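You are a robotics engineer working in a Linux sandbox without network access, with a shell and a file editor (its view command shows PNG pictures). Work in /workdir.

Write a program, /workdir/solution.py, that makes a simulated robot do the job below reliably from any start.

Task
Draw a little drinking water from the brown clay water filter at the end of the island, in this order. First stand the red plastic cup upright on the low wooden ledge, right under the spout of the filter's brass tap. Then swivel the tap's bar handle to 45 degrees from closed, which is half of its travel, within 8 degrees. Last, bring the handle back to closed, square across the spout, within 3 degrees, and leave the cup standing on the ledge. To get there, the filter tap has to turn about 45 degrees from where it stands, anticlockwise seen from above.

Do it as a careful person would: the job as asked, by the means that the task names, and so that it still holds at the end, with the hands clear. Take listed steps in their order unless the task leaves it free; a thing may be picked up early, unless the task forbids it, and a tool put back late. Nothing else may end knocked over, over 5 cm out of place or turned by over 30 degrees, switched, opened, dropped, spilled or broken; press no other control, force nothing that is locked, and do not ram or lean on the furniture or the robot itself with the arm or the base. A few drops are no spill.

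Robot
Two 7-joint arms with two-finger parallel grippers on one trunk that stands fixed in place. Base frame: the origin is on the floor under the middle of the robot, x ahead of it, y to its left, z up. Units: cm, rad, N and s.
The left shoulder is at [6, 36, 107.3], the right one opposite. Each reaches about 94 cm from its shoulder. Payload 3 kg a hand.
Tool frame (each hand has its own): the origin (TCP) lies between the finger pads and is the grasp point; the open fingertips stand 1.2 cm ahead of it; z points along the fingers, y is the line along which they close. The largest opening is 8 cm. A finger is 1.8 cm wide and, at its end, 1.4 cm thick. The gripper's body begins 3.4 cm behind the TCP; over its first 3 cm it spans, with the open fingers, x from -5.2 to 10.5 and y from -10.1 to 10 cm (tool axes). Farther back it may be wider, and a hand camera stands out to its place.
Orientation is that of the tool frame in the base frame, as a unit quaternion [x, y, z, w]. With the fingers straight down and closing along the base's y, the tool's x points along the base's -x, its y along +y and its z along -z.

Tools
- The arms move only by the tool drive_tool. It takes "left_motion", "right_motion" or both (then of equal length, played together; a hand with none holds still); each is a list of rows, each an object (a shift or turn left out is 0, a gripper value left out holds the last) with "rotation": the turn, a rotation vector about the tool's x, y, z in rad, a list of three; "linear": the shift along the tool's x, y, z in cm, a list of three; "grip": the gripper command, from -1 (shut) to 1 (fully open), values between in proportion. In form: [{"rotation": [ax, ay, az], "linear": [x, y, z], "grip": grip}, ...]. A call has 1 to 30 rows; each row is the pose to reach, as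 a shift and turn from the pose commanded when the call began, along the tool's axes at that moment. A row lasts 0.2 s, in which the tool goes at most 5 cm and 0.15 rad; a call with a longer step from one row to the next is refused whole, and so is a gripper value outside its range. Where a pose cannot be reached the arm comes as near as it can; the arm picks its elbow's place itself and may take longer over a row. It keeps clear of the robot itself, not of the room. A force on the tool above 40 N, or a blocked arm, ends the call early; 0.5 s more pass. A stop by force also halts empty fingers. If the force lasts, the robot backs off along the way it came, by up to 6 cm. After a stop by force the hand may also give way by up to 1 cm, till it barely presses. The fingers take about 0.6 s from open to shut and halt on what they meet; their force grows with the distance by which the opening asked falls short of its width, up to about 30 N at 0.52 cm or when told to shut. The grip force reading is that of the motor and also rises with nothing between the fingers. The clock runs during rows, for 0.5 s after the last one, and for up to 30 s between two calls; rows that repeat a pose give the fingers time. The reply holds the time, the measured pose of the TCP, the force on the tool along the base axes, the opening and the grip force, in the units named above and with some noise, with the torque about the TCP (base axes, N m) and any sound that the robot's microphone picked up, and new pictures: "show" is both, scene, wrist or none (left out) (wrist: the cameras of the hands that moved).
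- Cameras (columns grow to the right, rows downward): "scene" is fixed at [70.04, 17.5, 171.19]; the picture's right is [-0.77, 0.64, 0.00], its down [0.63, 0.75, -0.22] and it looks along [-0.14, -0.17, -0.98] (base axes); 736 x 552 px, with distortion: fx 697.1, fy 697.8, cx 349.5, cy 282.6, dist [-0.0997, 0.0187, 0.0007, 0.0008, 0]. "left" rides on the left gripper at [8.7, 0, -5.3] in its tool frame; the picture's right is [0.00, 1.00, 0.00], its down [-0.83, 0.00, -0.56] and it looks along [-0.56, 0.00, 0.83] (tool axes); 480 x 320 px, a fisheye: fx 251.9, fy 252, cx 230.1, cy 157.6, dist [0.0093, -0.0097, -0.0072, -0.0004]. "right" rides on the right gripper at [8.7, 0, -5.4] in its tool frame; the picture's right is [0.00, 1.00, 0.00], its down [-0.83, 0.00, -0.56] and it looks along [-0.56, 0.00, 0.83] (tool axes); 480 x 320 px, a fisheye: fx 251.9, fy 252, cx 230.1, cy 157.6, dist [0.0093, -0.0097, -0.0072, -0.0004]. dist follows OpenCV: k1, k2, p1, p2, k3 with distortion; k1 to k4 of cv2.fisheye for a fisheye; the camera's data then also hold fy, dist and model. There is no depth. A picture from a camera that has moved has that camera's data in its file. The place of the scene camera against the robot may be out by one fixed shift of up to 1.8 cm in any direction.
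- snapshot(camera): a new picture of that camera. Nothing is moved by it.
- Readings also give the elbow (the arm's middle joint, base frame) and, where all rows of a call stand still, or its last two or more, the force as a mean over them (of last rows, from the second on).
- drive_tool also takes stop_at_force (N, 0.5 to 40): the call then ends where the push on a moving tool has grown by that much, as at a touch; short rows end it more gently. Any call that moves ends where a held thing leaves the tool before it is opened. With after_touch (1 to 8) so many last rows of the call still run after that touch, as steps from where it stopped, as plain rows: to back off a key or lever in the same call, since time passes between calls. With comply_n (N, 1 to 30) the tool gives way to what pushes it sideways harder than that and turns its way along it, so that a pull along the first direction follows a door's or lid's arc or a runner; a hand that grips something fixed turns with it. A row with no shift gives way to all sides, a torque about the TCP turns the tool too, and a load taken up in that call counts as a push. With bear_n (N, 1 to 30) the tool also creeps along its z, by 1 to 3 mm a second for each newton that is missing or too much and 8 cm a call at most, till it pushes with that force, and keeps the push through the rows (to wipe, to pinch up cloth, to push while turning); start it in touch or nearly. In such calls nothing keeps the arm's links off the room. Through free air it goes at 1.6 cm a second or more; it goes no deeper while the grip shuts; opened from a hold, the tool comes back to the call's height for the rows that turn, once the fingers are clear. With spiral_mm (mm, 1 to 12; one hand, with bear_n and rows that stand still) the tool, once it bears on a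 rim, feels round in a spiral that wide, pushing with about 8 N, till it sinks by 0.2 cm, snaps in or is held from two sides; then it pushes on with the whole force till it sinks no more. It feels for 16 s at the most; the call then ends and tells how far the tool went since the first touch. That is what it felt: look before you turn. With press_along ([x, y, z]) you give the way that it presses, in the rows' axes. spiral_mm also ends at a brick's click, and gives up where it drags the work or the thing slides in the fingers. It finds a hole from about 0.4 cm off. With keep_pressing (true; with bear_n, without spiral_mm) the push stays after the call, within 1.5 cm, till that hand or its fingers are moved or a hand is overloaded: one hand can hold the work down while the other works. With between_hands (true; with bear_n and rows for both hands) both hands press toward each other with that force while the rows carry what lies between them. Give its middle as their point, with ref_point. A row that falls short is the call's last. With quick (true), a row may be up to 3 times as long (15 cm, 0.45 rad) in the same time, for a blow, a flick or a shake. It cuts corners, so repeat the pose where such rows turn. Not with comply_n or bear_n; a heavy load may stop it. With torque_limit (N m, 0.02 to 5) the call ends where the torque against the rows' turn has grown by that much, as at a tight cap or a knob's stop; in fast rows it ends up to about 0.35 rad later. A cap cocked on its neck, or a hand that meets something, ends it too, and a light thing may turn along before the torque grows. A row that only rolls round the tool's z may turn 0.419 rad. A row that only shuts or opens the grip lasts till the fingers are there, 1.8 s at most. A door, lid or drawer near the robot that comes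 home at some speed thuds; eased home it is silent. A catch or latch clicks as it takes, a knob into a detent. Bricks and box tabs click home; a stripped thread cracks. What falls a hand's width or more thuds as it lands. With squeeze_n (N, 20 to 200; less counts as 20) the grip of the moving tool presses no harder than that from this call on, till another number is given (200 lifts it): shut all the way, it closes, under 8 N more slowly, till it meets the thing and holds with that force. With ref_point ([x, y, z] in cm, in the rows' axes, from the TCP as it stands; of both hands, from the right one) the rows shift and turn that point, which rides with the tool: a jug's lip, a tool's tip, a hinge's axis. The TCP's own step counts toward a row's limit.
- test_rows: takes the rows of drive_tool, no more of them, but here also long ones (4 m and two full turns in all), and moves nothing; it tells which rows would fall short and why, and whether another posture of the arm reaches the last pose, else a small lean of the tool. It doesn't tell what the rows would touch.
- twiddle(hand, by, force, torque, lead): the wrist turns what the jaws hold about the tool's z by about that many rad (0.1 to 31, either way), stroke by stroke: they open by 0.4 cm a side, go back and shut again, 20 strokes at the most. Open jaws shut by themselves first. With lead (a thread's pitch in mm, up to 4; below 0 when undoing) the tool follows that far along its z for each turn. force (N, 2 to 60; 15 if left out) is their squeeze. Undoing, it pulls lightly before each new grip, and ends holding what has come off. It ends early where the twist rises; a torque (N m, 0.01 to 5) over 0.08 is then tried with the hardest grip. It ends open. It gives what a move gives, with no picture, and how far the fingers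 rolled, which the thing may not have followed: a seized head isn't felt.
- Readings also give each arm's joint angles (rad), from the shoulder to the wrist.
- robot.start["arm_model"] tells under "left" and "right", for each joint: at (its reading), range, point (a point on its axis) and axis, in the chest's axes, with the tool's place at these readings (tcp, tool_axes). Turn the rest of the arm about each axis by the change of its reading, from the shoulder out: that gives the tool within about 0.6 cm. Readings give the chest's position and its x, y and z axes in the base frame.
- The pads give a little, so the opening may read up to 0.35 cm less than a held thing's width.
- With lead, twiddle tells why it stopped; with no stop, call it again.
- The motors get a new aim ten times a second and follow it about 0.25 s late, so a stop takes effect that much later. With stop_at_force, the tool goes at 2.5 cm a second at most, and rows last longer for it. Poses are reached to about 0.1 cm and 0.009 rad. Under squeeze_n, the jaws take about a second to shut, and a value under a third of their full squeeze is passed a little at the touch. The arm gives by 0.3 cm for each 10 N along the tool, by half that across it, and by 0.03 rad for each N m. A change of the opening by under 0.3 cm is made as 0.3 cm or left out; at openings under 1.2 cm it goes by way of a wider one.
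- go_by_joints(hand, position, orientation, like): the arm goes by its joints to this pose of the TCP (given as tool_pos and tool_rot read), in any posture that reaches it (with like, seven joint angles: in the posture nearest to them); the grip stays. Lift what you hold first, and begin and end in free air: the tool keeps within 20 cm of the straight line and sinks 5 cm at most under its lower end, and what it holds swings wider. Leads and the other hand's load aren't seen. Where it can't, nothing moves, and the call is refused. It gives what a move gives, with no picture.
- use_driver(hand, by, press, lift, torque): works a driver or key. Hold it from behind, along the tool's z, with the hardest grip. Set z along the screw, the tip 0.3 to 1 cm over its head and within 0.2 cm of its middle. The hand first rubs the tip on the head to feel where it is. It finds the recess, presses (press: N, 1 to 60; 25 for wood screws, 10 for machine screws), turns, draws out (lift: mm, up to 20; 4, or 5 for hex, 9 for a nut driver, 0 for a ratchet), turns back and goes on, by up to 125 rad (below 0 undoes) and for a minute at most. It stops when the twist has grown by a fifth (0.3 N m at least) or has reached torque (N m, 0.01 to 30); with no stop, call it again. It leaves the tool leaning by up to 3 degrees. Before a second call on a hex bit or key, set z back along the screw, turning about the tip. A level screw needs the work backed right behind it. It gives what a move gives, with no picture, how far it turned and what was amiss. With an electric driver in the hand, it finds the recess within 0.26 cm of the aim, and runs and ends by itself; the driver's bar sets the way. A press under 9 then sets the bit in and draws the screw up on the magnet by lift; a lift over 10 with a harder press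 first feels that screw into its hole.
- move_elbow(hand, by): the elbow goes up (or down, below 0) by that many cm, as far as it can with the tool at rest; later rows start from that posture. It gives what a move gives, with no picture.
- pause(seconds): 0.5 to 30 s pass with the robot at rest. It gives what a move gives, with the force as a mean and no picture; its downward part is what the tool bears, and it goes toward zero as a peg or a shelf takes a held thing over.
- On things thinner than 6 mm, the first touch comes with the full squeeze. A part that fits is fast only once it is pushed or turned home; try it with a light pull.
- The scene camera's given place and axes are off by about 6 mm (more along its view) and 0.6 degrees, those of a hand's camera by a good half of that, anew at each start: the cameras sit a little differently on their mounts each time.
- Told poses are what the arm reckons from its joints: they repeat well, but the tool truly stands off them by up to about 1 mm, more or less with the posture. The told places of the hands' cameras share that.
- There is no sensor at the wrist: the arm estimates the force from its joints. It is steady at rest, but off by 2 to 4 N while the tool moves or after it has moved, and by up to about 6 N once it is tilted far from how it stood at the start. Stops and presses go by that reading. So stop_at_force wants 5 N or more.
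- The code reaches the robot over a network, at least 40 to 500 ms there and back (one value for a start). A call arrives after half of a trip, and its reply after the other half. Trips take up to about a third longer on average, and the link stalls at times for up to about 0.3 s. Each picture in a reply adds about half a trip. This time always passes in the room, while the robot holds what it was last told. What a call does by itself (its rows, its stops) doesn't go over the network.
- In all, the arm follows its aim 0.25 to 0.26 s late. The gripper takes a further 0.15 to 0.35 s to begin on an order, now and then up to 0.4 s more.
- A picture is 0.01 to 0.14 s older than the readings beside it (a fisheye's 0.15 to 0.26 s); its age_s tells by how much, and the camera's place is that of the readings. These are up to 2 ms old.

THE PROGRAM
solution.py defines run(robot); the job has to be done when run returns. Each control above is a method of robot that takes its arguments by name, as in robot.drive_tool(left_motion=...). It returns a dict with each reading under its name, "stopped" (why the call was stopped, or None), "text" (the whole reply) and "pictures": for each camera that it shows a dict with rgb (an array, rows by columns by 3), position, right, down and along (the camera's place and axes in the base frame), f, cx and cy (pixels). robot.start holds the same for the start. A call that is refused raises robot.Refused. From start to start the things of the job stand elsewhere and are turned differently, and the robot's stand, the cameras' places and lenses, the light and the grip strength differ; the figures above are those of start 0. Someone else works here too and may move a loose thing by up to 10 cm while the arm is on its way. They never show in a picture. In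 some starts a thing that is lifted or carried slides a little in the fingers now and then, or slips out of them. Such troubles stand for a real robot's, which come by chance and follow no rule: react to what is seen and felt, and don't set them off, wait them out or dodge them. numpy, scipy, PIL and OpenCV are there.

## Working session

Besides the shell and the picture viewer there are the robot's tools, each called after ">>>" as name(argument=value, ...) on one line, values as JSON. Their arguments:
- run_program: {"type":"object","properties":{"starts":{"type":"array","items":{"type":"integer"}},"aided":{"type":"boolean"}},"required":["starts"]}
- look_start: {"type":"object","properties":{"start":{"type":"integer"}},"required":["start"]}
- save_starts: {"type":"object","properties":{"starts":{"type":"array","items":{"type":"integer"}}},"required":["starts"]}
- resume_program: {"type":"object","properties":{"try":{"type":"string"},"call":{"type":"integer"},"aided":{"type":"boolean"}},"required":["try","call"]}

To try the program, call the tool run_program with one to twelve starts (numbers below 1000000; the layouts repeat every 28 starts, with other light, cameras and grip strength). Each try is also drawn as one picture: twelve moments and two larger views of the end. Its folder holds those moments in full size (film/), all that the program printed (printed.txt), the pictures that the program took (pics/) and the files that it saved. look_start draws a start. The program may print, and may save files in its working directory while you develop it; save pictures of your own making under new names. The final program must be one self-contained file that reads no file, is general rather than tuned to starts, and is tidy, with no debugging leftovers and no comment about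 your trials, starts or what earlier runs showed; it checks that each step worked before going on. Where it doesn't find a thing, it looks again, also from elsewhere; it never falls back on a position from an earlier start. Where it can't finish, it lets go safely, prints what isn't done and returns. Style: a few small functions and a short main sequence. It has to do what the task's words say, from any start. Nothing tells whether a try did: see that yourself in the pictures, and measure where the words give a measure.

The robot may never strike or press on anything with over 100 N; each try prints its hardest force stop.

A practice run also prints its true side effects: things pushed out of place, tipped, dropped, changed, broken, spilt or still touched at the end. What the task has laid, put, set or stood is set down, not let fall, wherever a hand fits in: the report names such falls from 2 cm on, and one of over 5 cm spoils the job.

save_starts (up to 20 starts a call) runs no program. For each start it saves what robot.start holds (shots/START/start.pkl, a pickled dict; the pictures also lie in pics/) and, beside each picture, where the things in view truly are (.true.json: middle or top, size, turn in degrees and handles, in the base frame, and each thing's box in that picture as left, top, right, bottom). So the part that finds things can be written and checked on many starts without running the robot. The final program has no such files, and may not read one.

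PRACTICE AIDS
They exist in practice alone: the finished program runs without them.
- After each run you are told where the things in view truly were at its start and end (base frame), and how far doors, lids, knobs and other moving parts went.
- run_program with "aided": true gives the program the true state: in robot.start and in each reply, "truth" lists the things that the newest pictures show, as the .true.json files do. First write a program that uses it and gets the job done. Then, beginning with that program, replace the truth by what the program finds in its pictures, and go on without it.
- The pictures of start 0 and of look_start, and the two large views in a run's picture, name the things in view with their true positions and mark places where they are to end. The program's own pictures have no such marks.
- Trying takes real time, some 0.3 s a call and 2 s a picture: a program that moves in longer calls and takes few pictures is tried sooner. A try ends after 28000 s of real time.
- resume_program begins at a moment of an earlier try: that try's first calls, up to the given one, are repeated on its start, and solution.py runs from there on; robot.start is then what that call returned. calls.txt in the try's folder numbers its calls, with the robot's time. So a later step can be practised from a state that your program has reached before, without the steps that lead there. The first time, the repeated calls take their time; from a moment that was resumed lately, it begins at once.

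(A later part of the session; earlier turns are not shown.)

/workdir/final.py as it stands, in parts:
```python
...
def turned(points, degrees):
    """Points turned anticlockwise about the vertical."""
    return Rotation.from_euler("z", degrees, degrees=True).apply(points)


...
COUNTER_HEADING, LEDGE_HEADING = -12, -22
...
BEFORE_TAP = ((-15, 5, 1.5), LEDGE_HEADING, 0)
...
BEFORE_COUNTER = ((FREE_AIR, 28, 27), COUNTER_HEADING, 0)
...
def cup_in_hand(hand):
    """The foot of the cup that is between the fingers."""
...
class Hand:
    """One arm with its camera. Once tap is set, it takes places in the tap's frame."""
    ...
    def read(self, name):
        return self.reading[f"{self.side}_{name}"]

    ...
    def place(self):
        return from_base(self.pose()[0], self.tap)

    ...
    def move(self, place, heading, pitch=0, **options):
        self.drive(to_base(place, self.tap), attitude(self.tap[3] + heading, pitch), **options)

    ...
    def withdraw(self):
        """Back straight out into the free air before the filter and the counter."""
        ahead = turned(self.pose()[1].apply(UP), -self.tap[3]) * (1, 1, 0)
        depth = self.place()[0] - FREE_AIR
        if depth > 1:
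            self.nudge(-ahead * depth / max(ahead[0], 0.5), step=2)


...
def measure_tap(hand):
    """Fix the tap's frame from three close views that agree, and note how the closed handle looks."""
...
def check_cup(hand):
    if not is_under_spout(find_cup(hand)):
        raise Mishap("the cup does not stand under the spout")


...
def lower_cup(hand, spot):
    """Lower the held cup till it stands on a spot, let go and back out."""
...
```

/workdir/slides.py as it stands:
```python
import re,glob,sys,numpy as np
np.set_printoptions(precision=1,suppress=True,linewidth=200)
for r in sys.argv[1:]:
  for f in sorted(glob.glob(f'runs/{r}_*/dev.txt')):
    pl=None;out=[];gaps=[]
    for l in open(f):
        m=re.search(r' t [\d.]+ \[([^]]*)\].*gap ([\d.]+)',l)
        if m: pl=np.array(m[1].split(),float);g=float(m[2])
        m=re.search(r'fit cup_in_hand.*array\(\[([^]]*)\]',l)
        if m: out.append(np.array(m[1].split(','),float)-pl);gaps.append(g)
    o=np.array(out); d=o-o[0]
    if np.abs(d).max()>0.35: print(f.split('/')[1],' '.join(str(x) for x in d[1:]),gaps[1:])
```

```bash
cd /workdir && r=$(ls runs | tail -1 | cut -c1-3); echo $r; grep -H MISHAP runs/${r}*/dev.txt; python3 slides.py $r
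```

```text
019
019_start1002 [ 0.   0.1 -0.1] [ 0.3  0.  -0.1] [ 0.6 -0.2 -0.1] [ 0.6 -0.1 -0.2] [ 0.5 -0.1 -0. ] [7.14, 6.99, 6.88, 6.88, 6.88]
019_start1003 [-0.5 -0.3  0.2] [-0.2 -0.2  0. ] [-0.1 -0.2  0. ] [-0.1 -0.2 -0.1] [-0.1 -0.2 -0. ] [7.15, 7.15, 7.15, 7.15, 7.15]
019_start1004 [-0.  -0.2  0. ] [ 0.  -0.2 -0.1] [ 0.1 -0.2 -0.1] [ 0.  -0.3 -0. ] [-0.  -0.4 -0.1] [7.17, 7.17, 7.17, 7.17, 7.17]
019_start1005 [-0.3 -0.   0.1] [-0.4 -0.1  0.2] [-0.  -0.1 -0. ] [-0.1 -0.  -0.1] [-0.1 -0.  -0. ] [7.18, 7.18, 7.18, 7.18, 7.18]
019_start1007 [ 0.  -0.3 -0. ] [ 0.  -0.3 -0.4] [ 0.1 -0.4 -0.4] [ 0.  -0.3 -0.4] [-0.  -0.4 -0.4] [7.18, 7.18, 7.18, 7.18, 7.18]
019_start1008 [ 0. -0. -0.] [ 0.5 -0.3 -0. ] [ 0.5 -0.3 -0. ] [ 0.4 -0.2 -0. ] [ 0.4 -0.3 -0. ] [7.19, 6.93, 6.93, 6.93, 6.93]
019_start1010 [-0.  -0.2 -0.1] [-0.7 -0.4  0.2] [-0.5 -0.3  0.2] [-0.1 -0.3 -0.1] [-0.1 -0.3 -0. ] [7.16, 7.16, 7.16, 7.16, 7.16]
```

```bash
cd /workdir && for d in 019_start1003 018_start244 016_start216 019_start1007; do echo == $d; grep -E "lower_cup|check_cup" runs/$d/dev.txt | cut -c1-175 | head -7; done; python3 - <<'E'
import glob,re,numpy as np
rows=[]
for f in sorted(glob.glob('/workdir/runs/01[6-9]_*/dev.txt')):
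    T=open(f).read()
    a=re.findall(r'fit cup_in_hand<lower_cup.*?array\(\[([^]]*)\]',T)[-1]
    b=re.findall(r'fit standing_cup<find_cup<check_cup.*?array\(\[([^]]*)\]',T)[0]
    a=np.array(a.split(','),float);b=np.array(b.split(','),float)
    g=re.findall(r'grip<lower_cup.* t ([\d.]+) .* gap ([\d.]+)',T)[0]
    t0=re.findall(r'nudge<lower_cup.* t ([\d.]+) ',T)[-1]
    tap=re.findall(r'fit measure_tap.*?array\(\[([^]]*)\]',T)[-1]
    rows.append((round(b[0]-a[0],2),round(b[1]-a[1],2),f.split('/')[3],g[1],round(float(g[0])-float(t0),1),tap))
for r in sorted(rows)[:12]:print(r)
print(np.median([r[0] for r in rows]))
E
```

```text
== 019_start1003
    fit cup_in_hand<lower_cup<set_cup (array([ -3.52,   0.04, -18.66]), np.float64(0.9862309613991703))
nudge<lower_cup<set_cup t 65.6 [ -3.91   0.22 -14.59] q [ 0.15  1.47  0.41  1.66  2.22  1.23 -0.22] F [0.3, -0.6, 2.6] gap 7.15 18.7 ["stopped in row 15 (left hand): the force
    fit cup_in_hand<lower_cup<set_cup (array([ -3.49,  -0.  , -21.07]), np.float64(0.9869337774014896))
grip<lower_cup<set_cup t 68.1 [ -3.91   0.22 -14.59] q [ 0.15  1.47  0.41  1.66  2.22  1.23 -0.22] F [0.3, -0.6, 2.0] gap 8.0 0.1 
nudge<withdraw<lower_cup t 69.8 [-13.06   3.89 -14.54] q [ 0.01  1.4   0.33  1.91  2.11  1.36 -0.29] F [0.9, 0.3, 0.1] gap 8.0 0.1 
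move<find_cup<check_cup t 71.6 [-15.04   5.07   1.42] q [-0.13  0.93  0.44  2.35  2.18  1.33 -0.27] F [0.9, -0.3, -0.3] gap 8.0 0.0 
    fit standing_cup<find_cup<check_cup (array([-4.15, -0.43]), np.float64(0.9566168552499164))
== 018_start244
    fit cup_in_hand<lower_cup<set_cup (array([ -3.54,  -0.06, -18.55]), np.float64(0.9784755342978856))
nudge<lower_cup<set_cup t 66.7 [ -4.34   0.52 -14.18] q [ 0.2   1.43  0.35  1.7   2.27  1.29 -0.2 ] F [-0.2, -0.4, 1.9] gap 6.98 16.5 ["stopped in row 16 (left hand): the forc
    fit cup_in_hand<lower_cup<set_cup (array([ -3.47,   0.1 , -21.19]), np.float64(0.983240870459503))
grip<lower_cup<set_cup t 68.9 [ -4.34   0.52 -14.18] q [ 0.2   1.43  0.35  1.7   2.27  1.29 -0.21] F [0.1, -0.3, 2.2] gap 7.99 0.1 
nudge<withdraw<lower_cup t 70.5 [-13.     3.99 -14.09] q [ 0.07  1.37  0.28  1.93  2.17  1.43 -0.28] F [-1.5, 1.3, 1.2] gap 7.99 0.1 
move<find_cup<check_cup t 72.4 [-15.05   5.1    1.46] q [-0.05  0.89  0.38  2.37  2.22  1.38 -0.23] F [-2.0, 1.5, 0.7] gap 7.99 0.0 
    fit standing_cup<find_cup<check_cup (array([-3.82, -0.38]), np.float64(0.9534284950140435))
== 016_start216
    fit cup_in_hand<lower_cup<set_cup (array([ -3.56,   0.01, -18.59]), np.float64(0.939034548538768))
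nudge<lower_cup<set_cup t 74.6 [ -4.38   0.46 -14.64] q [ 0.1   1.49  0.44  1.67  2.17  1.2  -0.25] F [1.9, 0.1, -0.9] gap 6.96 16.7 ["stopped in row 16 (left hand): the force
    fit cup_in_hand<lower_cup<set_cup (array([ -3.49,   0.  , -21.08]), np.float64(0.9471884681390906))
grip<lower_cup<set_cup t 77.6 [ -4.38   0.45 -14.64] q [ 0.1   1.49  0.44  1.67  2.17  1.2  -0.25] F [1.4, 0.0, -0.6] gap 7.94 0.1 
nudge<withdraw<lower_cup t 79.3 [-13.01   3.93 -14.58] q [-0.04  1.42  0.36  1.9   2.08  1.32 -0.32] F [2.9, -1.2, -0.2] gap 7.94 0.0 
move<find_cup<check_cup t 81.3 [-15.01   5.04   1.45] q [-0.19  0.95  0.49  2.35  2.16  1.28 -0.29] F [1.4, 0.3, -0.1] gap 7.94 0.1 
    fit standing_cup<find_cup<check_cup (array([-4.16, -0.1 ]), np.float64(0.9801561276129764))
== 019_start1007
    fit cup_in_hand<lower_cup<set_cup (array([ -3.56,   0.04, -18.57]), np.float64(0.9462374101998869))
nudge<lower_cup<set_cup t 62.9 [ -4.06   0.33 -14.2 ] q [ 0.2   1.44  0.36  1.68  2.25  1.27 -0.2 ] F [-3.4, -2.9, -1.3] gap 7.18 18.6 ["stopped in row 16 (left hand): the for
    fit cup_in_hand<lower_cup<set_cup (array([ -3.51,  -0.02, -21.09]), np.float64(0.9452137555360259))
grip<lower_cup<set_cup t 65.0 [ -4.06   0.33 -14.2 ] q [ 0.2   1.44  0.36  1.68  2.25  1.27 -0.2 ] F [-3.4, -2.9, -1.6] gap 8.0 0.2 
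nudge<withdraw<lower_cup t 66.6 [-12.99   3.93 -14.19] q [ 0.07  1.37  0.28  1.92  2.14  1.41 -0.27] F [-3.1, -3.4, -1.3] gap 8.0 0.1 
move<find_cup<check_cup t 68.4 [-15.13   4.94   1.5 ] q [-0.05  0.89  0.38  2.37  2.2   1.38 -0.23] F [-3.2, -2.9, -0.8] gap 8.0 0.1 
    fit standing_cup<find_cup<check_cup (array([-3.49, -0.13]), np.float64(0.9568899232946421))
(np.float64(-0.67), np.float64(-0.1), '016_start216', '7.94', 3.0, ' 52.36, -11.4 ,  73.72, -44.08')
(np.float64(-0.66), np.float64(-0.43), '019_start1003', '8.0', 2.5, ' 52.22, -11.4 ,  73.7 , -44.16')
(np.float64(-0.39), np.float64(-0.05), '018_start242', '7.99', 2.2, ' 55.89,  -0.73,  73.39, -44.84')
(np.float64(-0.35), np.float64(-0.48), '018_start244', '7.99', 2.2, ' 52.29, -11.26,  73.9 , -43.91')
(np.float64(-0.27), np.float64(0.26), '019_start1012', '7.99', 2.6, ' 48.72,  -7.78,  73.62, -44.73')
(np.float64(-0.25), np.float64(-0.06), '018_start241', '7.99', 2.6, ' 48.82,  -7.85,  73.87, -44.38')
(np.float64(-0.23), np.float64(0.03), '018_start240', '8.0', 2.7, '71.46, -7.81, 73.76, 45.33')
(np.float64(-0.23), np.float64(0.07), '017_start228', '7.99', 2.1, ' 48.7 ,  -7.79,  73.61, -44.4 ')
(np.float64(-0.22), np.float64(-0.03), '016_start223', '7.99', 2.2, ' 52.49, -11.34,  73.91, -44.36')
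(np.float64(-0.22), np.float64(0.31), '019_start1002', '7.98', 3.4, '71.35, -7.61, 73.51, 45.79')
(np.float64(-0.2), np.float64(-0.07), '016_start213', '7.99', 2.2, ' 48.61,  -7.75,  73.81, -44.14')
(np.float64(-0.2), np.float64(0.07), '017_start225', '7.99', 2.5, ' 23.99, -44.9 ,  73.72, -90.57')
-0.08499999999999999
```

```bash
cd /workdir && cp final.py final_v3.py && sed -i 's/self.nudge(-ahead \* depth \/ max(ahead\[0\], 0.5), step=2)/self.nudge(-ahead * depth \/ max(ahead[0], 0.5), step=0.6)/' final.py && diff final_v3.py final.py; cat final.py devtail.py > solution.py; cat > rel.py <<'E'
import glob,re,sys,numpy as np
for r in sys.argv[1:]:
  for f in sorted(glob.glob(f'/workdir/runs/{r}_*/dev.txt')):
    T=open(f).read()
    a=np.array(re.findall(r'fit cup_in_hand<lower_cup.*?array\(\[([^]]*)\]',T)[-1].split(','),float)
    b=np.array(re.findall(r'fit standing_cup<find_cup<check_cup.*?array\(\[([^]]*)\]',T)[0].split(','),float)
    print(f.split('/')[3],np.round(b-a[:2],2))
E
```

```text
318c318
<             self.nudge(-ahead * depth / max(ahead[0], 0.5), step=2)
---
>             self.nudge(-ahead * depth / max(ahead[0], 0.5), step=0.6)
```

>>> run_program(starts=[1003,216,244,1002], aided=true)

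```text
start 1003: the program ran to its end; ended at 111 s after 65 calls; force stops 0; side effects: none; picture: runs/020_start1003/film.png
truly, at the start (base frame, cm): plastic cup middle [75.0, 1.4, 96.3], turned -45.0 degrees; filter's cup ledge top [49.9, -8.8, 52.6], turned -45.0 degrees; filter tap middle [52.3, -11.3, 73.7], turned to 0.0 degrees (shut 0.0, open 90.0); filter lid middle [62.9, -21.9, 105.5], turned -45.0 degrees; filter's top pot middle [62.9, -21.9, 95.5], turned -45.0 degrees; ice shaver pusher middle [95.5, 8.6, 113.1], turned to -0.0 degrees (shut 0.0, open 115.0); ice shaver disc middle [95.1, 8.1, 109.5], turned to 0.0 degrees (shut 0.0, open 360.0); ice shaver middle [96.2, 6.4, 104.0], turned -135.0 degrees; ice shaver wheel middle [109.7, 13.5, 112.2], turned to 0.0 degrees (shut 0.0, open 360.0)
truly, at the end (base frame, cm): plastic cup middle [49.8, -8.9, 57.4], turned -56.0 degrees; filter's cup ledge top [49.9, -8.8, 52.6], turned -45.0 degrees; filter tap middle [52.3, -11.3, 73.7], turned to 0.0 degrees (shut 0.0, open 90.0); filter's top pot middle [62.9, -21.9, 95.5], turned -45.0 degrees; filter lid middle [62.9, -21.9, 105.5], turned -45.0 degrees
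truly, parts that move: filter tap turns from 0 (shut) to 90 (open) degrees: 0 at the start, 0 to 46.3 on the way, 0 at the end; ice shaver pusher turns from 0 (shut) to 115 (open) degrees: -0 at the start, -0 to -0 on the way, -0 at the end; ice shaver disc turns from 0 (shut) to 360 (open) degrees: 0 at the start, 0 to 0 on the way, 0 at the end; ice shaver wheel turns from 0 (shut) to 360 (open) degrees: 0 at the start, 0 to 0 on the way, 0 at the end
Done: the cup stands under the spout, and the tap was half open and is shut again.

start 216: the program ran to its end; ended at 118 s after 65 calls; force stops 0; side effects: none; picture: runs/020_start216/film.png
truly, at the start (base frame, cm): plastic cup middle [75.0, 1.4, 96.3], turned -45.0 degrees; filter's cup ledge top [49.9, -8.8, 52.6], turned -45.0 degrees; filter tap middle [52.3, -11.3, 73.7], turned to 0.0 degrees (shut 0.0, open 90.0); filter lid middle [62.9, -21.9, 105.5], turned -45.0 degrees; filter's top pot middle [62.9, -21.9, 95.5], turned -45.0 degrees; ice shaver pusher middle [95.5, 8.6, 113.1], turned to -0.0 degrees (shut 0.0, open 115.0); ice shaver disc middle [95.1, 8.1, 109.5], turned to 0.0 degrees (shut 0.0, open 360.0); ice shaver middle [96.2, 6.4, 104.0], turned -135.0 degrees
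truly, at the end (base frame, cm): plastic cup middle [50.0, -8.4, 57.4], turned -64.0 degrees; filter's cup ledge top [49.9, -8.8, 52.6], turned -45.0 degrees; filter tap middle [52.3, -11.3, 73.7], turned to 0.0 degrees (shut 0.0, open 90.0); filter's top pot middle [62.9, -21.9, 95.5], turned -45.0 degrees; filter lid middle [62.9, -21.9, 105.5], turned -45.0 degrees
truly, parts that move: filter tap turns from 0 (shut) to 90 (open) degrees: 0 at the start, 0 to 45.8 on the way, 0 at the end; ice shaver pusher turns from 0 (shut) to 115 (open) degrees: -0 at the start, -0 to -0 on the way, -0 at the end; ice shaver disc turns from 0 (shut) to 360 (open) degrees: 0 at the start, 0 to 0 on the way, 0 at the end; ice shaver wheel turns from 0 (shut) to 360 (open) degrees: 0 at the start, 0 to 0 on the way, 0 at the end
Done: the cup stands under the spout, and the tap was half open and is shut again.

start 244: the program ran to its end; ended at 107 s after 65 calls; force stops 0; side effects: none; picture: runs/020_start244/film.png
truly, at the start (base frame, cm): plastic cup middle [75.0, 1.4, 96.3], turned -45.0 degrees; filter's cup ledge top [49.9, -8.8, 52.6], turned -45.0 degrees; filter tap middle [52.3, -11.3, 73.7], turned to 0.0 degrees (shut 0.0, open 90.0); filter lid middle [62.9, -21.9, 105.5], turned -45.0 degrees; filter's top pot middle [62.9, -21.9, 95.5], turned -45.0 degrees; ice shaver pusher middle [95.5, 8.6, 113.1], turned to -0.0 degrees (shut 0.0, open 115.0); ice shaver disc middle [95.1, 8.1, 109.5], turned to 0.0 degrees (shut 0.0, open 360.0)
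truly, at the end (base frame, cm): plastic cup middle [49.9, -8.8, 57.4], turned -60.0 degrees; filter's cup ledge top [49.9, -8.8, 52.6], turned -45.0 degrees; filter tap middle [52.3, -11.3, 73.7], turned to 0.0 degrees (shut 0.0, open 90.0); filter's top pot middle [62.9, -21.9, 95.5], turned -45.0 degrees; filter lid middle [62.9, -21.9, 105.5], turned -45.0 degrees
truly, parts that move: filter tap turns from 0 (shut) to 90 (open) degrees: 0 at the start, 0 to 44.9 on the way, 0 at the end; ice shaver pusher turns from 0 (shut) to 115 (open) degrees: -0 at the start, -0 to -0 on the way, -0 at the end; ice shaver disc turns from 0 (shut) to 360 (open) degrees: 0 at the start, 0 to 0 on the way, 0 at the end; ice shaver wheel turns from 0 (shut) to 360 (open) degrees: 0 at the start, 0 to 0 on the way, 0 at the end
Done: the cup stands under the spout, and the tap was half open and is shut again.

start 1002: the program ran to its end; ended at 147 s after 69 calls; force stops 0; side effects: none; picture: runs/020_start1002/film.png
truly, at the start (base frame, cm): plastic cup middle [58.7, 14.8, 96.3], turned 45.0 degrees; filter's cup ledge top [68.9, -10.3, 52.6], turned 45.0 degrees; filter tap middle [71.4, -7.8, 73.7], turned to 0.0 degrees (shut 0.0, open 90.0); ice shaver pusher middle [51.5, 35.4, 113.1], turned to -0.0 degrees (shut 0.0, open 115.0); ice shaver disc middle [52.0, 35.0, 109.5], turned to 0.0 degrees (shut 0.0, open 360.0); ice shaver middle [53.7, 36.1, 104.0], turned -45.0 degrees; ice shaver wheel middle [46.6, 49.6, 112.2], turned to 0.0 degrees (shut 0.0, open 360.0); filter lid middle [82.0, 2.8, 105.5], turned 45.0 degrees; filter's top pot middle [82.0, 2.8, 95.5], turned 45.0 degrees
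truly, at the end (base frame, cm): plastic cup middle [68.7, -10.8, 57.4], turned 28.0 degrees; filter's cup ledge top [68.9, -10.3, 52.6], turned 45.0 degrees; filter tap middle [71.4, -7.8, 73.7], turned to 0.0 degrees (shut 0.0, open 90.0); ice shaver pusher middle [51.5, 35.4, 113.1], turned to -0.0 degrees (shut 0.0, open 115.0); ice shaver wheel middle [46.6, 49.6, 112.2], turned to 0.0 degrees (shut 0.0, open 360.0); ice shaver disc middle [52.0, 35.0, 109.5], turned to 0.0 degrees (shut 0.0, open 360.0); filter's top pot middle [82.0, 2.8, 95.5], turned 45.0 degrees; ice shaver middle [53.7, 36.1, 104.0], turned -45.0 degrees; scale pan middle [50.9, 67.9, 112.7], turned 45.0 degrees; filter lid middle [82.0, 2.8, 105.5], turned 45.0 degrees
truly, parts that move: filter tap turns from 0 (shut) to 90 (open) degrees: 0 at the start, 0 to 45.1 on the way, 0 at the end; ice shaver pusher turns from 0 (shut) to 115 (open) degrees: -0 at the start, -0 to -0 on the way, -0 at the end; ice shaver disc turns from 0 (shut) to 360 (open) degrees: 0 at the start, 0 to 0 on the way, 0 at the end; ice shaver wheel turns from 0 (shut) to 360 (open) degrees: 0 at the start, 0 to 0 on the way, 0 at the end; market scale plate slides from -3 (shut) to 22 (open) mm: -0 at the start, -0 to -0 on the way, -0 at the end
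Done: the cup stands under the spout, and the tap was half open and is shut again.
```

```bash
cd /workdir && python3 rel.py 020; python3 slides.py 020; grep -H MISHAP runs/020*/dev.txt
```

```text
020_start1002 [-0.75 -0.08]
020_start1003 [-0.12 -0.22]
020_start216 [-0.33  0.31]
020_start244 [ 0.03 -0.11]
020_start1002 [ 0.   0.1 -0.1] [ 0.4 -0.  -0.1] [ 0.4 -0.1 -0.1] [ 0.5 -0.2 -0.1] [ 0.5 -0.1 -0. ] [7.11, 6.99, 6.99, 6.88, 6.88]
020_start1003 [-0.5 -0.4  0.2] [-0.2 -0.3  0.1] [ 0.  -0.3 -0.1] [-0.  -0.3 -0.1] [ 0.  -0.3 -0.1] [7.17, 7.17, 7.17, 7.17, 7.17]
020_start216 [ 0.  -0.1 -0. ] [ 0.6 -0.4 -0. ] [ 0.6 -0.4  0. ] [ 0.6 -0.4 -0. ] [ 0.5 -0.4 -0. ] [7.17, 6.93, 6.93, 6.93, 6.89]
020_start244 [-0.2 -0.3 -0. ] [ 0.1 -0.3 -0. ] [ 0.2 -0.4  0. ] [ 0.1 -0.3 -0. ] [ 0.1 -0.3  0. ] [7.16, 7.02, 7.02, 7.02, 7.02]
```

```bash
cd /workdir && cat > stress.py <<'E'

_lift = lift_cup
def lift_cup(hand, foot):
    _lift(hand, foot)
    for i in range(5):
        for v in (BEFORE_TAP, BEFORE_COUNTER):
            hand.move(*v, step=2.5)
        f = cup_in_hand(hand) - hand.place()
        print("cycle", i, np.round(turned(f, -COUNTER_HEADING), 2), hand.read("finger_gap"))
E
cat final.py devtail.py stress.py > solution.py
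```

```text
(no output)
```

>>> run_program(starts=[1002,216,1008,234], aided=true)

```text
start 1002: the program ran to its end; ended at 254 s after 110 calls; force stops 0; side effects: cup red is still touched; picture: runs/021_start1002/film.png
truly, at the start (base frame, cm): plastic cup middle [58.7, 14.8, 96.3], turned 45.0 degrees; filter's cup ledge top [68.9, -10.3, 52.6], turned 45.0 degrees; filter tap middle [71.4, -7.8, 73.7], turned to 0.0 degrees (shut 0.0, open 90.0); ice shaver pusher middle [51.5, 35.4, 113.1], turned to -0.0 degrees (shut 0.0, open 115.0); ice shaver disc middle [52.0, 35.0, 109.5], turned to 0.0 degrees (shut 0.0, open 360.0); ice shaver middle [53.7, 36.1, 104.0], turned -45.0 degrees; ice shaver wheel middle [46.6, 49.6, 112.2], turned to 0.0 degrees (shut 0.0, open 360.0); filter lid middle [82.0, 2.8, 105.5], turned 45.0 degrees; filter's top pot middle [82.0, 2.8, 95.5], turned 45.0 degrees
truly, at the end (base frame, cm): plastic cup middle [51.3, -7.4, 121.7], turned 12.0 degrees; filter's cup ledge top [68.9, -10.3, 52.6], turned 45.0 degrees; filter tap middle [71.4, -7.8, 73.7], turned to 0.0 degrees (shut 0.0, open 90.0); ice shaver pusher middle [51.5, 35.4, 113.1], turned to -0.0 degrees (shut 0.0, open 115.0); ice shaver wheel middle [46.6, 49.6, 112.2], turned to 0.0 degrees (shut 0.0, open 360.0); ice shaver disc middle [52.0, 35.0, 109.5], turned to 0.0 degrees (shut 0.0, open 360.0); ice shaver middle [53.7, 36.1, 104.0], turned -45.0 degrees; scale pan middle [50.9, 67.9, 112.7], turned 45.0 degrees; filter lid middle [82.0, 2.8, 105.5], turned 45.0 degrees; filter's top pot middle [82.0, 2.8, 95.5], turned 45.0 degrees
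truly, parts that move: filter tap turns from 0 (shut) to 90 (open) degrees: 0 at the start, 0 to 0 on the way, 0 at the end; ice shaver pusher turns from 0 (shut) to 115 (open) degrees: -0 at the start, -0 to -0 on the way, -0 at the end; ice shaver disc turns from 0 (shut) to 360 (open) degrees: 0 at the start, 0 to 0 on the way, 0 at the end; ice shaver wheel turns from 0 (shut) to 360 (open) degrees: 0 at the start, 0 to 0 on the way, 0 at the end; market scale plate slides from -3 (shut) to 22 (open) mm: -0 at the start, -0 to -0 on the way, -0 at the end
cycle 0 [ 0.65  0.13 -6.51] 7.14
cycle 1 [ 0.78  0.14 -6.45] 7.03
cycle 2 [ 1.26  0.11 -5.63] 6.76
cycle 3 [ 1.3   0.08 -5.06] 6.69
cycle 4 [ 1.39  0.09 -4.54] 6.61
MISHAP ('the cup does not come down on its place',)
MISHAP ('the cup does not come down on its place',)
MISHAP ('the cup does not come down on its place',)
MISHAP ('the red cup is not seen standing on the counter or the ledge',)
MISHAP ('the red cup is not seen standing on the counter or the ledge',)
Not done: stand the cup under the spout; open the tap halfway and shut it again; leave the cup standing on the ledge (the red cup is not seen standing on the counter or the ledge).

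start 216: the program ran to its end; ended at 161 s after 82 calls; force stops 0; side effects: none; picture: runs/021_start216/film.png
truly, at the start (base frame, cm): plastic cup middle [75.0, 1.4, 96.3], turned -45.0 degrees; filter's cup ledge top [49.9, -8.8, 52.6], turned -45.0 degrees; filter tap middle [52.3, -11.3, 73.7], turned to 0.0 degrees (shut 0.0, open 90.0); filter lid middle [62.9, -21.9, 105.5], turned -45.0 degrees; filter's top pot middle [62.9, -21.9, 95.5], turned -45.0 degrees; ice shaver pusher middle [95.5, 8.6, 113.1], turned to -0.0 degrees (shut 0.0, open 115.0); ice shaver disc middle [95.1, 8.1, 109.5], turned to 0.0 degrees (shut 0.0, open 360.0); ice shaver middle [96.2, 6.4, 104.0], turned -135.0 degrees
truly, at the end (base frame, cm): plastic cup middle [49.8, -8.3, 57.4], turned -67.0 degrees; filter's cup ledge top [49.9, -8.8, 52.6], turned -45.0 degrees; filter tap middle [52.3, -11.3, 73.7], turned to 0.0 degrees (shut 0.0, open 90.0); filter's top pot middle [62.9, -21.9, 95.5], turned -45.0 degrees; filter lid middle [62.9, -21.9, 105.5], turned -45.0 degrees
truly, parts that move: filter tap turns from 0 (shut) to 90 (open) degrees: 0 at the start, 0 to 45.6 on the way, 0 at the end; ice shaver pusher turns from 0 (shut) to 115 (open) degrees: -0 at the start, -0 to -0 on the way, -0 at the end; ice shaver disc turns from 0 (shut) to 360 (open) degrees: 0 at the start, 0 to 0 on the way, 0 at the end; ice shaver wheel turns from 0 (shut) to 360 (open) degrees: 0 at the start, 0 to 0 on the way, 0 at the end
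cycle 0 [ 1.08 -0.1  -6.78] 6.96
cycle 1 [ 1.18 -0.12 -6.42] 6.89
cycle 2 [ 1.2  -0.17 -6.42] 6.89
cycle 3 [ 1.19 -0.14 -6.42] 6.89
cycle 4 [ 1.21 -0.15 -6.42] 6.89
Done: the cup stands under the spout, and the tap was half open and is shut again.

start 1008: the program ran to its end; ended at 190 s after 110 calls; force stops 0; side effects: cup red tipped; cup red is still touched; picture: runs/021_start1008/film.png
truly, at the start (base frame, cm): plastic cup middle [78.5, 12.1, 96.3], turned -45.0 degrees; filter's cup ledge top [53.4, 1.8, 52.6], turned -45.0 degrees; filter tap middle [55.9, -0.7, 73.7], turned to 0.0 degrees (shut 0.0, open 90.0); filter lid middle [66.5, -11.3, 105.5], turned -45.0 degrees; filter's top pot middle [66.5, -11.3, 95.5], turned -45.0 degrees
truly, at the end (base frame, cm): plastic cup middle [56.5, 18.6, 121.5], turned -80.0 degrees; filter's cup ledge top [53.4, 1.8, 52.6], turned -45.0 degrees; filter tap middle [55.9, -0.7, 73.7], turned to 0.0 degrees (shut 0.0, open 90.0); filter lid middle [66.5, -11.3, 105.5], turned -45.0 degrees; filter's top pot middle [66.5, -11.3, 95.5], turned -45.0 degrees; ice shaver pusher middle [99.1, 19.2, 113.1], turned to -0.0 degrees (shut 0.0, open 115.0); ice shaver disc middle [98.6, 18.8, 109.5], turned to 0.0 degrees (shut 0.0, open 360.0)
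truly, parts that move: filter tap turns from 0 (shut) to 90 (open) degrees: 0 at the start, 0 to 0 on the way, 0 at the end; ice shaver pusher turns from 0 (shut) to 115 (open) degrees: -0 at the start, -0 to -0 on the way, -0 at the end; ice shaver disc turns from 0 (shut) to 360 (open) degrees: 0 at the start, 0 to 0 on the way, 0 at the end; ice shaver wheel turns from 0 (shut) to 360 (open) degrees: 0 at the start, 0 to 0 on the way, 0 at the end
cycle 0 [ 0.49  0.01 -6.86] 7.22
cycle 1 [ 1.07  0.05 -6.43] 6.87
cycle 2 [ 1.08  0.02 -6.43] 6.87
cycle 3 [ 1.16  0.01 -5.97] 6.81
cycle 4 [ 1.26  0.07 -4.99] 6.67
MISHAP ('the cup does not come down on its place',)
MISHAP ('the cup does not come down on its place',)
MISHAP ('the cup does not come down on its place',)
MISHAP ('the red cup is not seen standing on the counter or the ledge',)
MISHAP ('the red cup is not seen standing on the counter or the ledge',)
Not done: stand the cup under the spout; open the tap halfway and shut it again; leave the cup standing on the ledge (the red cup is not seen standing on the counter or the ledge).

start 234: the program ran to its end; ended at 141 s after 80 calls; force stops 0; side effects: none; picture: runs/021_start234/film.png
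truly, at the start (base frame, cm): plastic cup middle [49.0, -52.0, 96.3], turned -90.0 degrees; filter's cup ledge top [24.0, -41.5, 52.6], turned -90.0 degrees; filter tap middle [24.0, -45.0, 73.7], turned to 0.0 degrees (shut 0.0, open 90.0); filter lid middle [24.0, -60.0, 105.5], turned -90.0 degrees; filter's top pot middle [24.0, -60.0, 95.5], turned -90.0 degrees; ice shaver disc middle [68.0, -61.5, 109.5], turned to 0.0 degrees (shut 0.0, open 360.0); ice shaver pusher middle [68.6, -61.5, 113.1], turned to -0.0 degrees (shut 0.0, open 115.0); ice shaver middle [67.5, -63.5, 104.0], turned 180.0 degrees
truly, at the end (base frame, cm): plastic cup middle [24.3, -40.8, 57.4], turned -108.0 degrees; filter's cup ledge top [24.0, -41.5, 52.6], turned -90.0 degrees; filter tap middle [24.0, -45.0, 73.7], turned to 0.0 degrees (shut 0.0, open 90.0); filter's top pot middle [24.0, -60.0, 95.5], turned -90.0 degrees; filter lid middle [24.0, -60.0, 105.5], turned -90.0 degrees
truly, parts that move: filter tap turns from 0 (shut) to 90 (open) degrees: 0 at the start, 0 to 44.4 on the way, 0 at the end; ice shaver disc turns from 0 (shut) to 360 (open) degrees: 0 at the start, 0 to 0 on the way, 0 at the end; ice shaver pusher turns from 0 (shut) to 115 (open) degrees: -0 at the start, -0 to -0 on the way, -0 at the end; ice shaver wheel turns from 0 (shut) to 360 (open) degrees: 0 at the start, 0 to 0 on the way, 0 at the end
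cycle 0 [ 0.59  0.12 -6.79] 7.2
cycle 1 [ 0.81  0.12 -6.77] 7.07
cycle 2 [ 0.79  0.13 -6.78] 7.07
cycle 3 [ 0.97  0.14 -6.76] 6.97
cycle 4 [ 1.12  0.16 -6.11] 6.85
Done: the cup stands under the spout, and the tap was half open and is shut again.
```

```bash
cd /workdir; sed 's/ q \[[^]]*\]//' runs/021_start1008/dev.txt | grep -v "fit standing_cup" | sed -n '19,90p' | cut -c1-150; python3 - <<'E'
import glob
from PIL import Image
fs=sorted(glob.glob('/workdir/runs/021_start1008/pics/*left.png'))
print([f[-12:-9] for f in fs])
fs=fs[11:23]
W=Image.new('RGB',(480*4,320*3))
for i,f in enumerate(fs): W.paste(Image.open(f),((i%4)*480,(i//4)*320))
W.save('/workdir/m1008.png')
E
```

```text
move<way_in<reach_cup t 28.9 [-13.02  27.98  27.03] F [-2.9, -3.4, 4.2] gap 8.0 0.1 
move<reach_cup<stand_cup t 29.9 [-7.87 28.16 24.33] F [-5.6, -3.6, 4.8] gap 8.0 0.0 
move<reach_cup<stand_cup t 31.8 [-2.99 27.12 24.31] F [-2.0, -1.7, 3.6] gap 8.0 0.0 
move<reach_cup<stand_cup t 33.5 [-1.03 26.68 24.32] F [-1.7, -1.5, 2.1] gap 8.0 0.1 
move<reach_cup<stand_cup t 35.1 [ 1.38 26.13 24.32] F [-3.4, -2.7, 4.5] gap 8.0 0.0 
move<reach_cup<stand_cup t 37.9 [ 6.36 25.1  24.29] F [-1.9, -2.2, 2.2] gap 8.0 0.1 
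    fit cup_in_hand<reach_cup<stand_cup (array([ 6.81, 24.99, 17.79]), np.float64(0.9865243859830195))
grip<lift_cup<lift_cup t 40.3 [ 6.36 25.1  24.31] F [-1.7, -2.1, 2.4] gap 7.19 17.5 
nudge<lift_cup<lift_cup t 41.5 [ 6.36 25.03 26.92] F [-2.7, -2.6, 2.1] gap 7.19 17.5 
    fit cup_in_hand<lift_cup<lift_cup (array([ 6.81, 24.97, 20.4 ]), np.float64(0.9861034769404549))
nudge<withdraw<lift_cup t 49.0 [-13.02  29.23  26.88] F [-3.3, -3.3, 4.5] gap 7.22 18.3 
move<lift_cup<stand_cup t 52.5 [-15.07   4.94   1.48] F [-1.3, -3.9, 3.5] gap 7.22 18.6 
move<lift_cup<stand_cup t 55.9 [-12.98  27.88  27.12] F [-1.4, -2.6, 3.7] gap 7.22 18.5 
    fit cup_in_hand<lift_cup<stand_cup (array([-12.5 ,  27.81,  20.28]), np.float64(0.9885214023755022))
move<lift_cup<stand_cup t 60.3 [-15.06   5.11   1.39] F [-2.1, -2.9, 2.5] gap 6.96 15.2 
move<lift_cup<stand_cup t 64.2 [-12.94  27.86  27.1 ] F [-3.0, -2.4, 2.2] gap 6.87 19.3 
    fit cup_in_hand<lift_cup<stand_cup (array([-11.89,  27.68,  20.68]), np.float64(0.9755193737824523))
move<lift_cup<stand_cup t 68.5 [-14.95   5.13   1.42] F [-1.7, -3.7, 2.7] gap 6.87 19.0 
move<lift_cup<stand_cup t 71.8 [-13.03  27.96  27.06] F [-2.7, -3.8, 2.6] gap 6.87 19.3 
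    fit cup_in_hand<lift_cup<stand_cup (array([-11.95,  27.74,  20.67]), np.float64(0.9749452268884351))
move<lift_cup<stand_cup t 76.1 [-14.98   5.03   1.4 ] F [-3.7, -1.3, 3.6] gap 6.81 18.2 
move<lift_cup<stand_cup t 79.5 [-12.9   27.96  27.12] F [-2.0, -2.4, 3.1] gap 6.81 17.8 
    fit cup_in_hand<lift_cup<stand_cup (array([-11.76,  27.7 ,  21.11]), np.float64(0.9704402390521941))
move<lift_cup<stand_cup t 83.8 [-15.2    4.94   1.48] F [-4.2, -3.3, 3.3] gap 6.7 14.7 
move<lift_cup<stand_cup t 87.1 [-12.84  28.08  27.  ] F [-3.5, -3.8, 3.2] gap 6.67 19.9 
    fit cup_in_hand<lift_cup<stand_cup (array([-11.59,  27.85,  22.  ]), np.float64(0.9502386766864945))
move<way_in<set_cup t 91.4 [-15.16   4.95   1.51] F [-2.2, -2.3, 3.8] gap 6.64 19.3 
    fit cup_in_hand<set_cup<persist (array([-13.89,   4.35,  -3.17]), np.float64(0.9293684072356785))
move<set_cup<persist t 94.5 [-15.92   5.21 -13.83] F [-3.0, -3.7, 2.1] gap 6.58 18.2 
    fit cup_in_hand<set_cup<persist (array([-14.51,   4.54, -18.15]), np.float64(0.9233792971855765))
move<set_cup<persist t 98.5 [ -4.87   0.65 -14.39] F [-2.5, -1.7, 3.3] gap 6.58 17.5 
    fit cup_in_hand<lower_cup<set_cup (array([ -3.57,   0.1 , -18.59]), np.float64(0.9388147265181084))
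nudge<lower_cup<set_cup t 102.0 [ -4.81   0.69 -15.97] F [-4.3, -1.7, 4.2] gap 6.58 18.3 ["stopped in row 10 (left hand): the force on the tool change
    fit cup_in_hand<lower_cup<set_cup (array([ -3.51,   0.14, -20.23]), np.float64(0.9365214696447559))
nudge<lower_cup<set_cup t 104.0 [ -4.78   0.7  -15.98] F [-3.7, -2.0, 4.8] gap 6.58 18.1 ["stopped in row 3 (left hand): the force on the tool changed
    fit cup_in_hand<lower_cup<set_cup (array([ -3.45,   0.12, -20.24]), np.float64(0.9376352610371157))
nudge<lower_cup<set_cup t 106.1 [ -4.75   0.7  -15.98] F [-3.5, -1.0, 5.7] gap 6.58 18.1 ["stopped in row 3 (left hand): the force on the tool changed
    fit cup_in_hand<lower_cup<set_cup (array([ -3.53,   0.09, -20.23]), np.float64(0.9368612871711782))
nudge<lower_cup<set_cup t 108.0 [ -4.8    0.66 -15.98] F [-3.9, -0.4, 5.7] gap 6.58 18.4 ["stopped in row 2 (left hand): the force on the tool changed
    fit cup_in_hand<lower_cup<set_cup (array([ -3.49,   0.09, -20.24]), np.float64(0.9371394963304739))
MISHAP ('the cup does not come down on its place',)
nudge<withdraw<persist t 112.5 [-12.98   3.91 -16.01] F [-2.9, -0.5, 4.6] gap 6.58 18.1 
move<way_in<set_cup t 114.7 [-14.97   5.04   1.54] F [-3.4, -0.6, 4.8] gap 6.58 18.2 
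    fit cup_in_hand<set_cup<persist (array([-13.69,   4.4 ,  -2.78]), np.float64(0.9252580969362815))
move<set_cup<persist t 117.8 [-16.01   5.06 -14.37] F [-3.4, -2.1, 2.3] gap 6.58 17.7 
    fit cup_in_hand<set_cup<persist (array([-14.56,   4.44, -18.58]), np.float64(0.9228141176180594))
move<set_cup<persist t 121.7 [ -4.91   0.68 -14.42] F [-3.4, -2.0, 2.8] gap 6.53 16.6 
    fit cup_in_hand<lower_cup<set_cup (array([ -3.58,   0.13, -18.17]), np.float64(0.9286186843750053))
nudge<lower_cup<set_cup t 125.3 [ -4.83   0.62 -15.97] F [-3.1, -2.0, 3.1] gap 6.53 16.8 ["stopped in row 10 (left hand): the force on the tool change
    fit cup_in_hand<lower_cup<set_cup (array([ -3.48,   0.09, -19.74]), np.float64(0.9296852117008976))
nudge<lower_cup<set_cup t 127.3 [ -4.81   0.62 -15.98] F [-3.2, -2.2, 4.3] gap 6.53 16.3 ["stopped in row 3 (left hand): the force on the tool changed
    fit cup_in_hand<lower_cup<set_cup (array([ -3.45,   0.07, -19.75]), np.float64(0.9302565204932686))
nudge<lower_cup<set_cup t 129.4 [ -4.82   0.6  -15.98] F [-2.3, -3.3, 3.7] gap 6.53 15.9 ["stopped in row 3 (left hand): the force on the tool changed
    fit cup_in_hand<lower_cup<set_cup (array([ -3.47,   0.08, -19.75]), np.float64(0.929303226808664))
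nudge<lower_cup<set_cup t 131.4 [ -4.79   0.6  -15.98] F [-2.3, -2.6, 3.6] gap 6.53 15.9 ["stopped in row 2 (left hand): the force on the tool changed
    fit cup_in_hand<lower_cup<set_cup (array([ -3.44,   0.04, -19.77]), np.float64(0.9299661704723982))
MISHAP ('the cup does not come down on its place',)
nudge<withdraw<persist t 135.9 [-13.02   3.98 -16.  ] F [-3.0, -2.5, 1.9] gap 6.53 16.4 
move<way_in<set_cup t 141.0 [-13.08  28.05  26.98] F [-2.2, -3.4, 3.2] gap 6.44 20.3 
    fit cup_in_hand<set_cup<stand_cup (array([-11.64,  27.78,  23.63]), np.float64(0.9102282867521416))
move<set_cup<stand_cup t 143.4 [-6.41 27.77 23.54] F [-3.3, -3.3, 3.8] gap 6.44 20.4 
    fit cup_in_hand<set_cup<stand_cup (array([-4.85, 27.46, 20.18]), np.float64(0.9181476798600003))
move<set_cup<stand_cup t 147.4 [ 5.26 25.28 23.7 ] F [-4.2, -1.2, 1.8] gap 6.44 19.5 
    fit cup_in_hand<lower_cup<set_cup (array([ 6.67, 24.94, 20.34]), np.float64(0.912781353826078))
nudge<lower_cup<set_cup t 150.2 [ 5.28 25.25 22.96] F [-3.4, -0.7, 2.4] gap 6.44 20.3 ["stopped in row 6 (left hand): the force on the tool changed by
    fit cup_in_hand<lower_cup<set_cup (array([ 6.68, 24.96, 19.6 ]), np.float64(0.9131826152176633))
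nudge<lower_cup<set_cup t 152.3 [ 5.3  25.24 22.95] F [-3.4, -0.9, 3.4] gap 6.44 19.8 ["stopped in row 3 (left hand): the force on the tool changed by
    fit cup_in_hand<lower_cup<set_cup (array([ 6.72, 24.96, 19.58]), np.float64(0.9118441199556526))
nudge<lower_cup<set_cup t 154.5 [ 5.32 25.24 22.95] F [-3.3, -1.2, 4.1] gap 6.44 20.5 ["stopped in row 3 (left hand): the force on the tool changed by
    fit cup_in_hand<lower_cup<set_cup (array([ 6.74, 24.96, 19.58]), np.float64(0.9118954219936319))
nudge<lower_cup<set_cup t 156.6 [ 5.32 25.23 22.95] F [-3.2, -2.0, 4.1] gap 6.44 20.2 ["stopped in row 3 (left hand): the force on the tool changed by
    fit cup_in_hand<lower_cup<set_cup (array([ 6.73, 24.94, 19.59]), np.float64(0.9120820689784155))
['000', '007', '011', '013', '016', '018', '019', '022', '024', '028', '030', '032', '036', '040', '046', '050', '054', '058', '062', '064', '067', '070', '072', '075', '077', '079', '083', '085', '088', '091', '093', '095', '097', '102', '104', '106', '109', '111', '113', '115', '119', '121', '124', '126', '128', '131', '133', '135']
```

View /workdir/m1008.png

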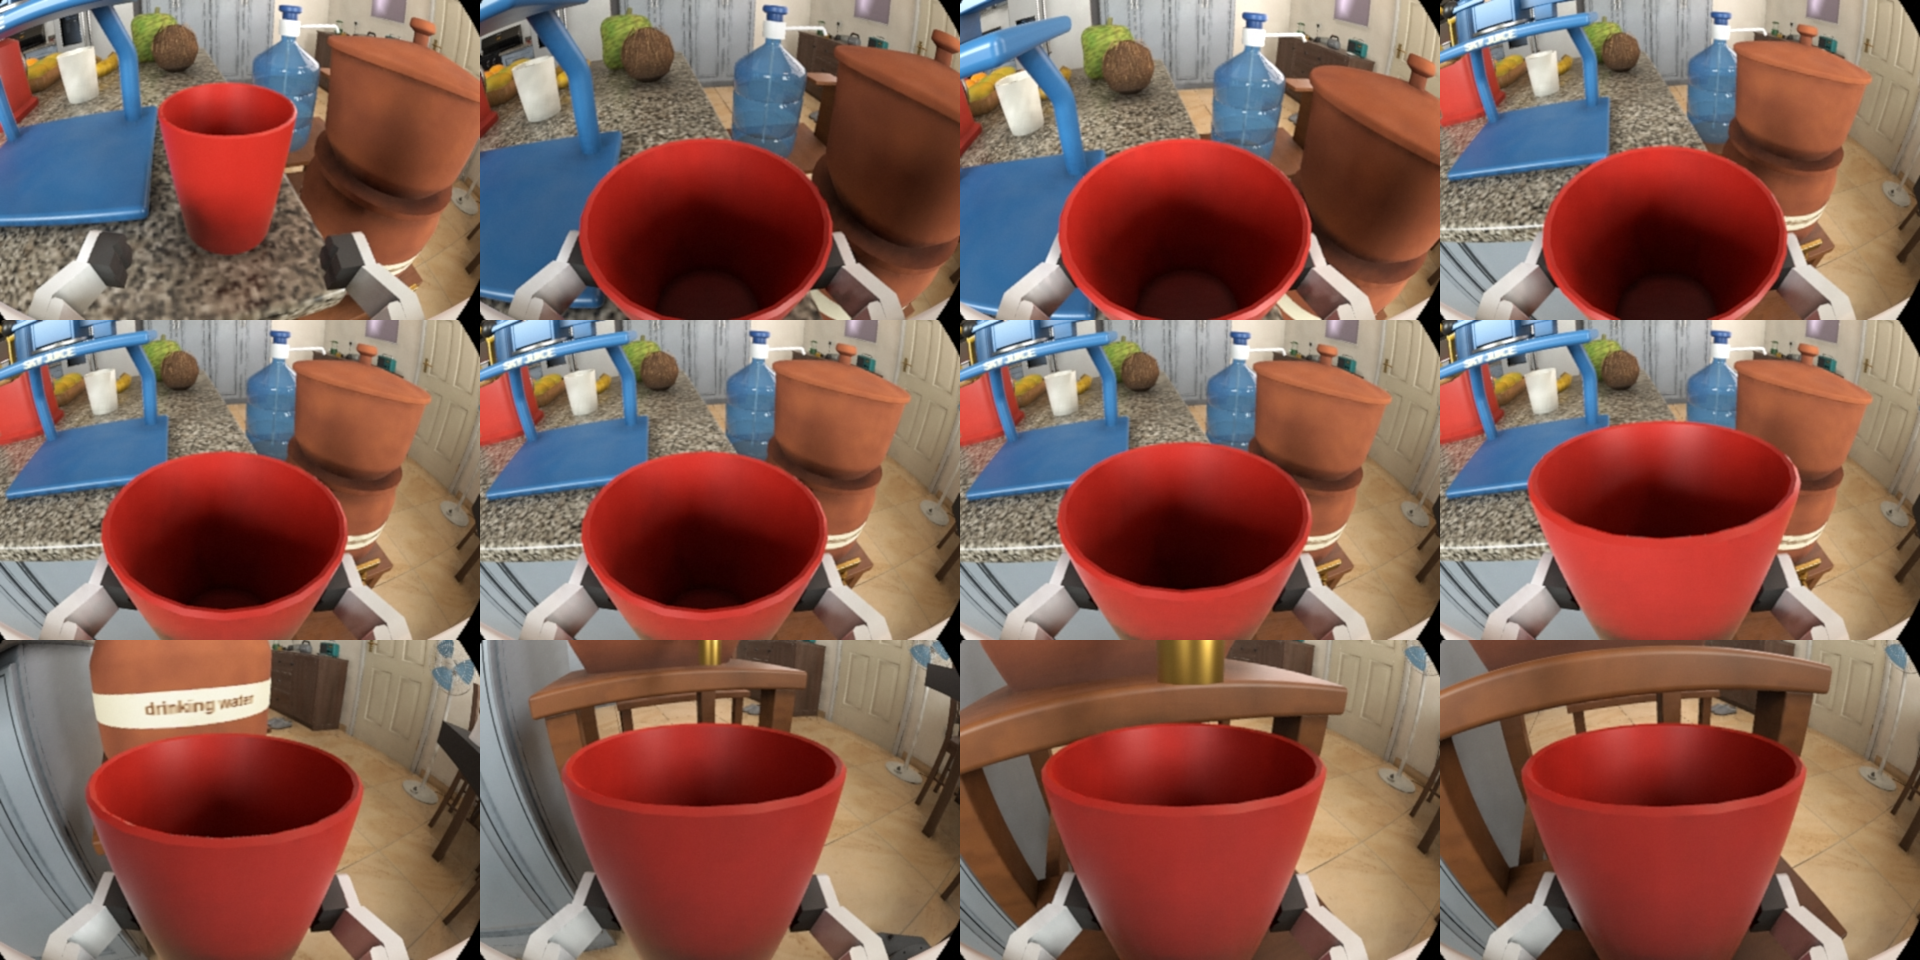

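```bash
cd /workdir && cat > stress.py <<'E'

class Over(Exception): pass
_lift = lift_cup
def lift_cup(hand, foot):
    _lift(hand, foot)
    out = [hand.read("finger_gap")]
    for i in range(5):
        for v in (BEFORE_TAP, BEFORE_COUNTER):
            hand.move(*v, step=STEP); out.append(hand.read("finger_gap"))
    f = cup_in_hand(hand) - hand.place()
    print("gaps", *out, np.round(turned(f, -COUNTER_HEADING), 2))
    globals()["stand_cup"] = None
    Hand.holds_cup = lambda s: False
    raise Over
_run = run
def run(robot):
    try: _run(robot)
    except Over: pass
E
(cat final.py devtail.py; echo "STEP=2.5"; cat stress.py) > solution.py
```

```text
(no output)
```

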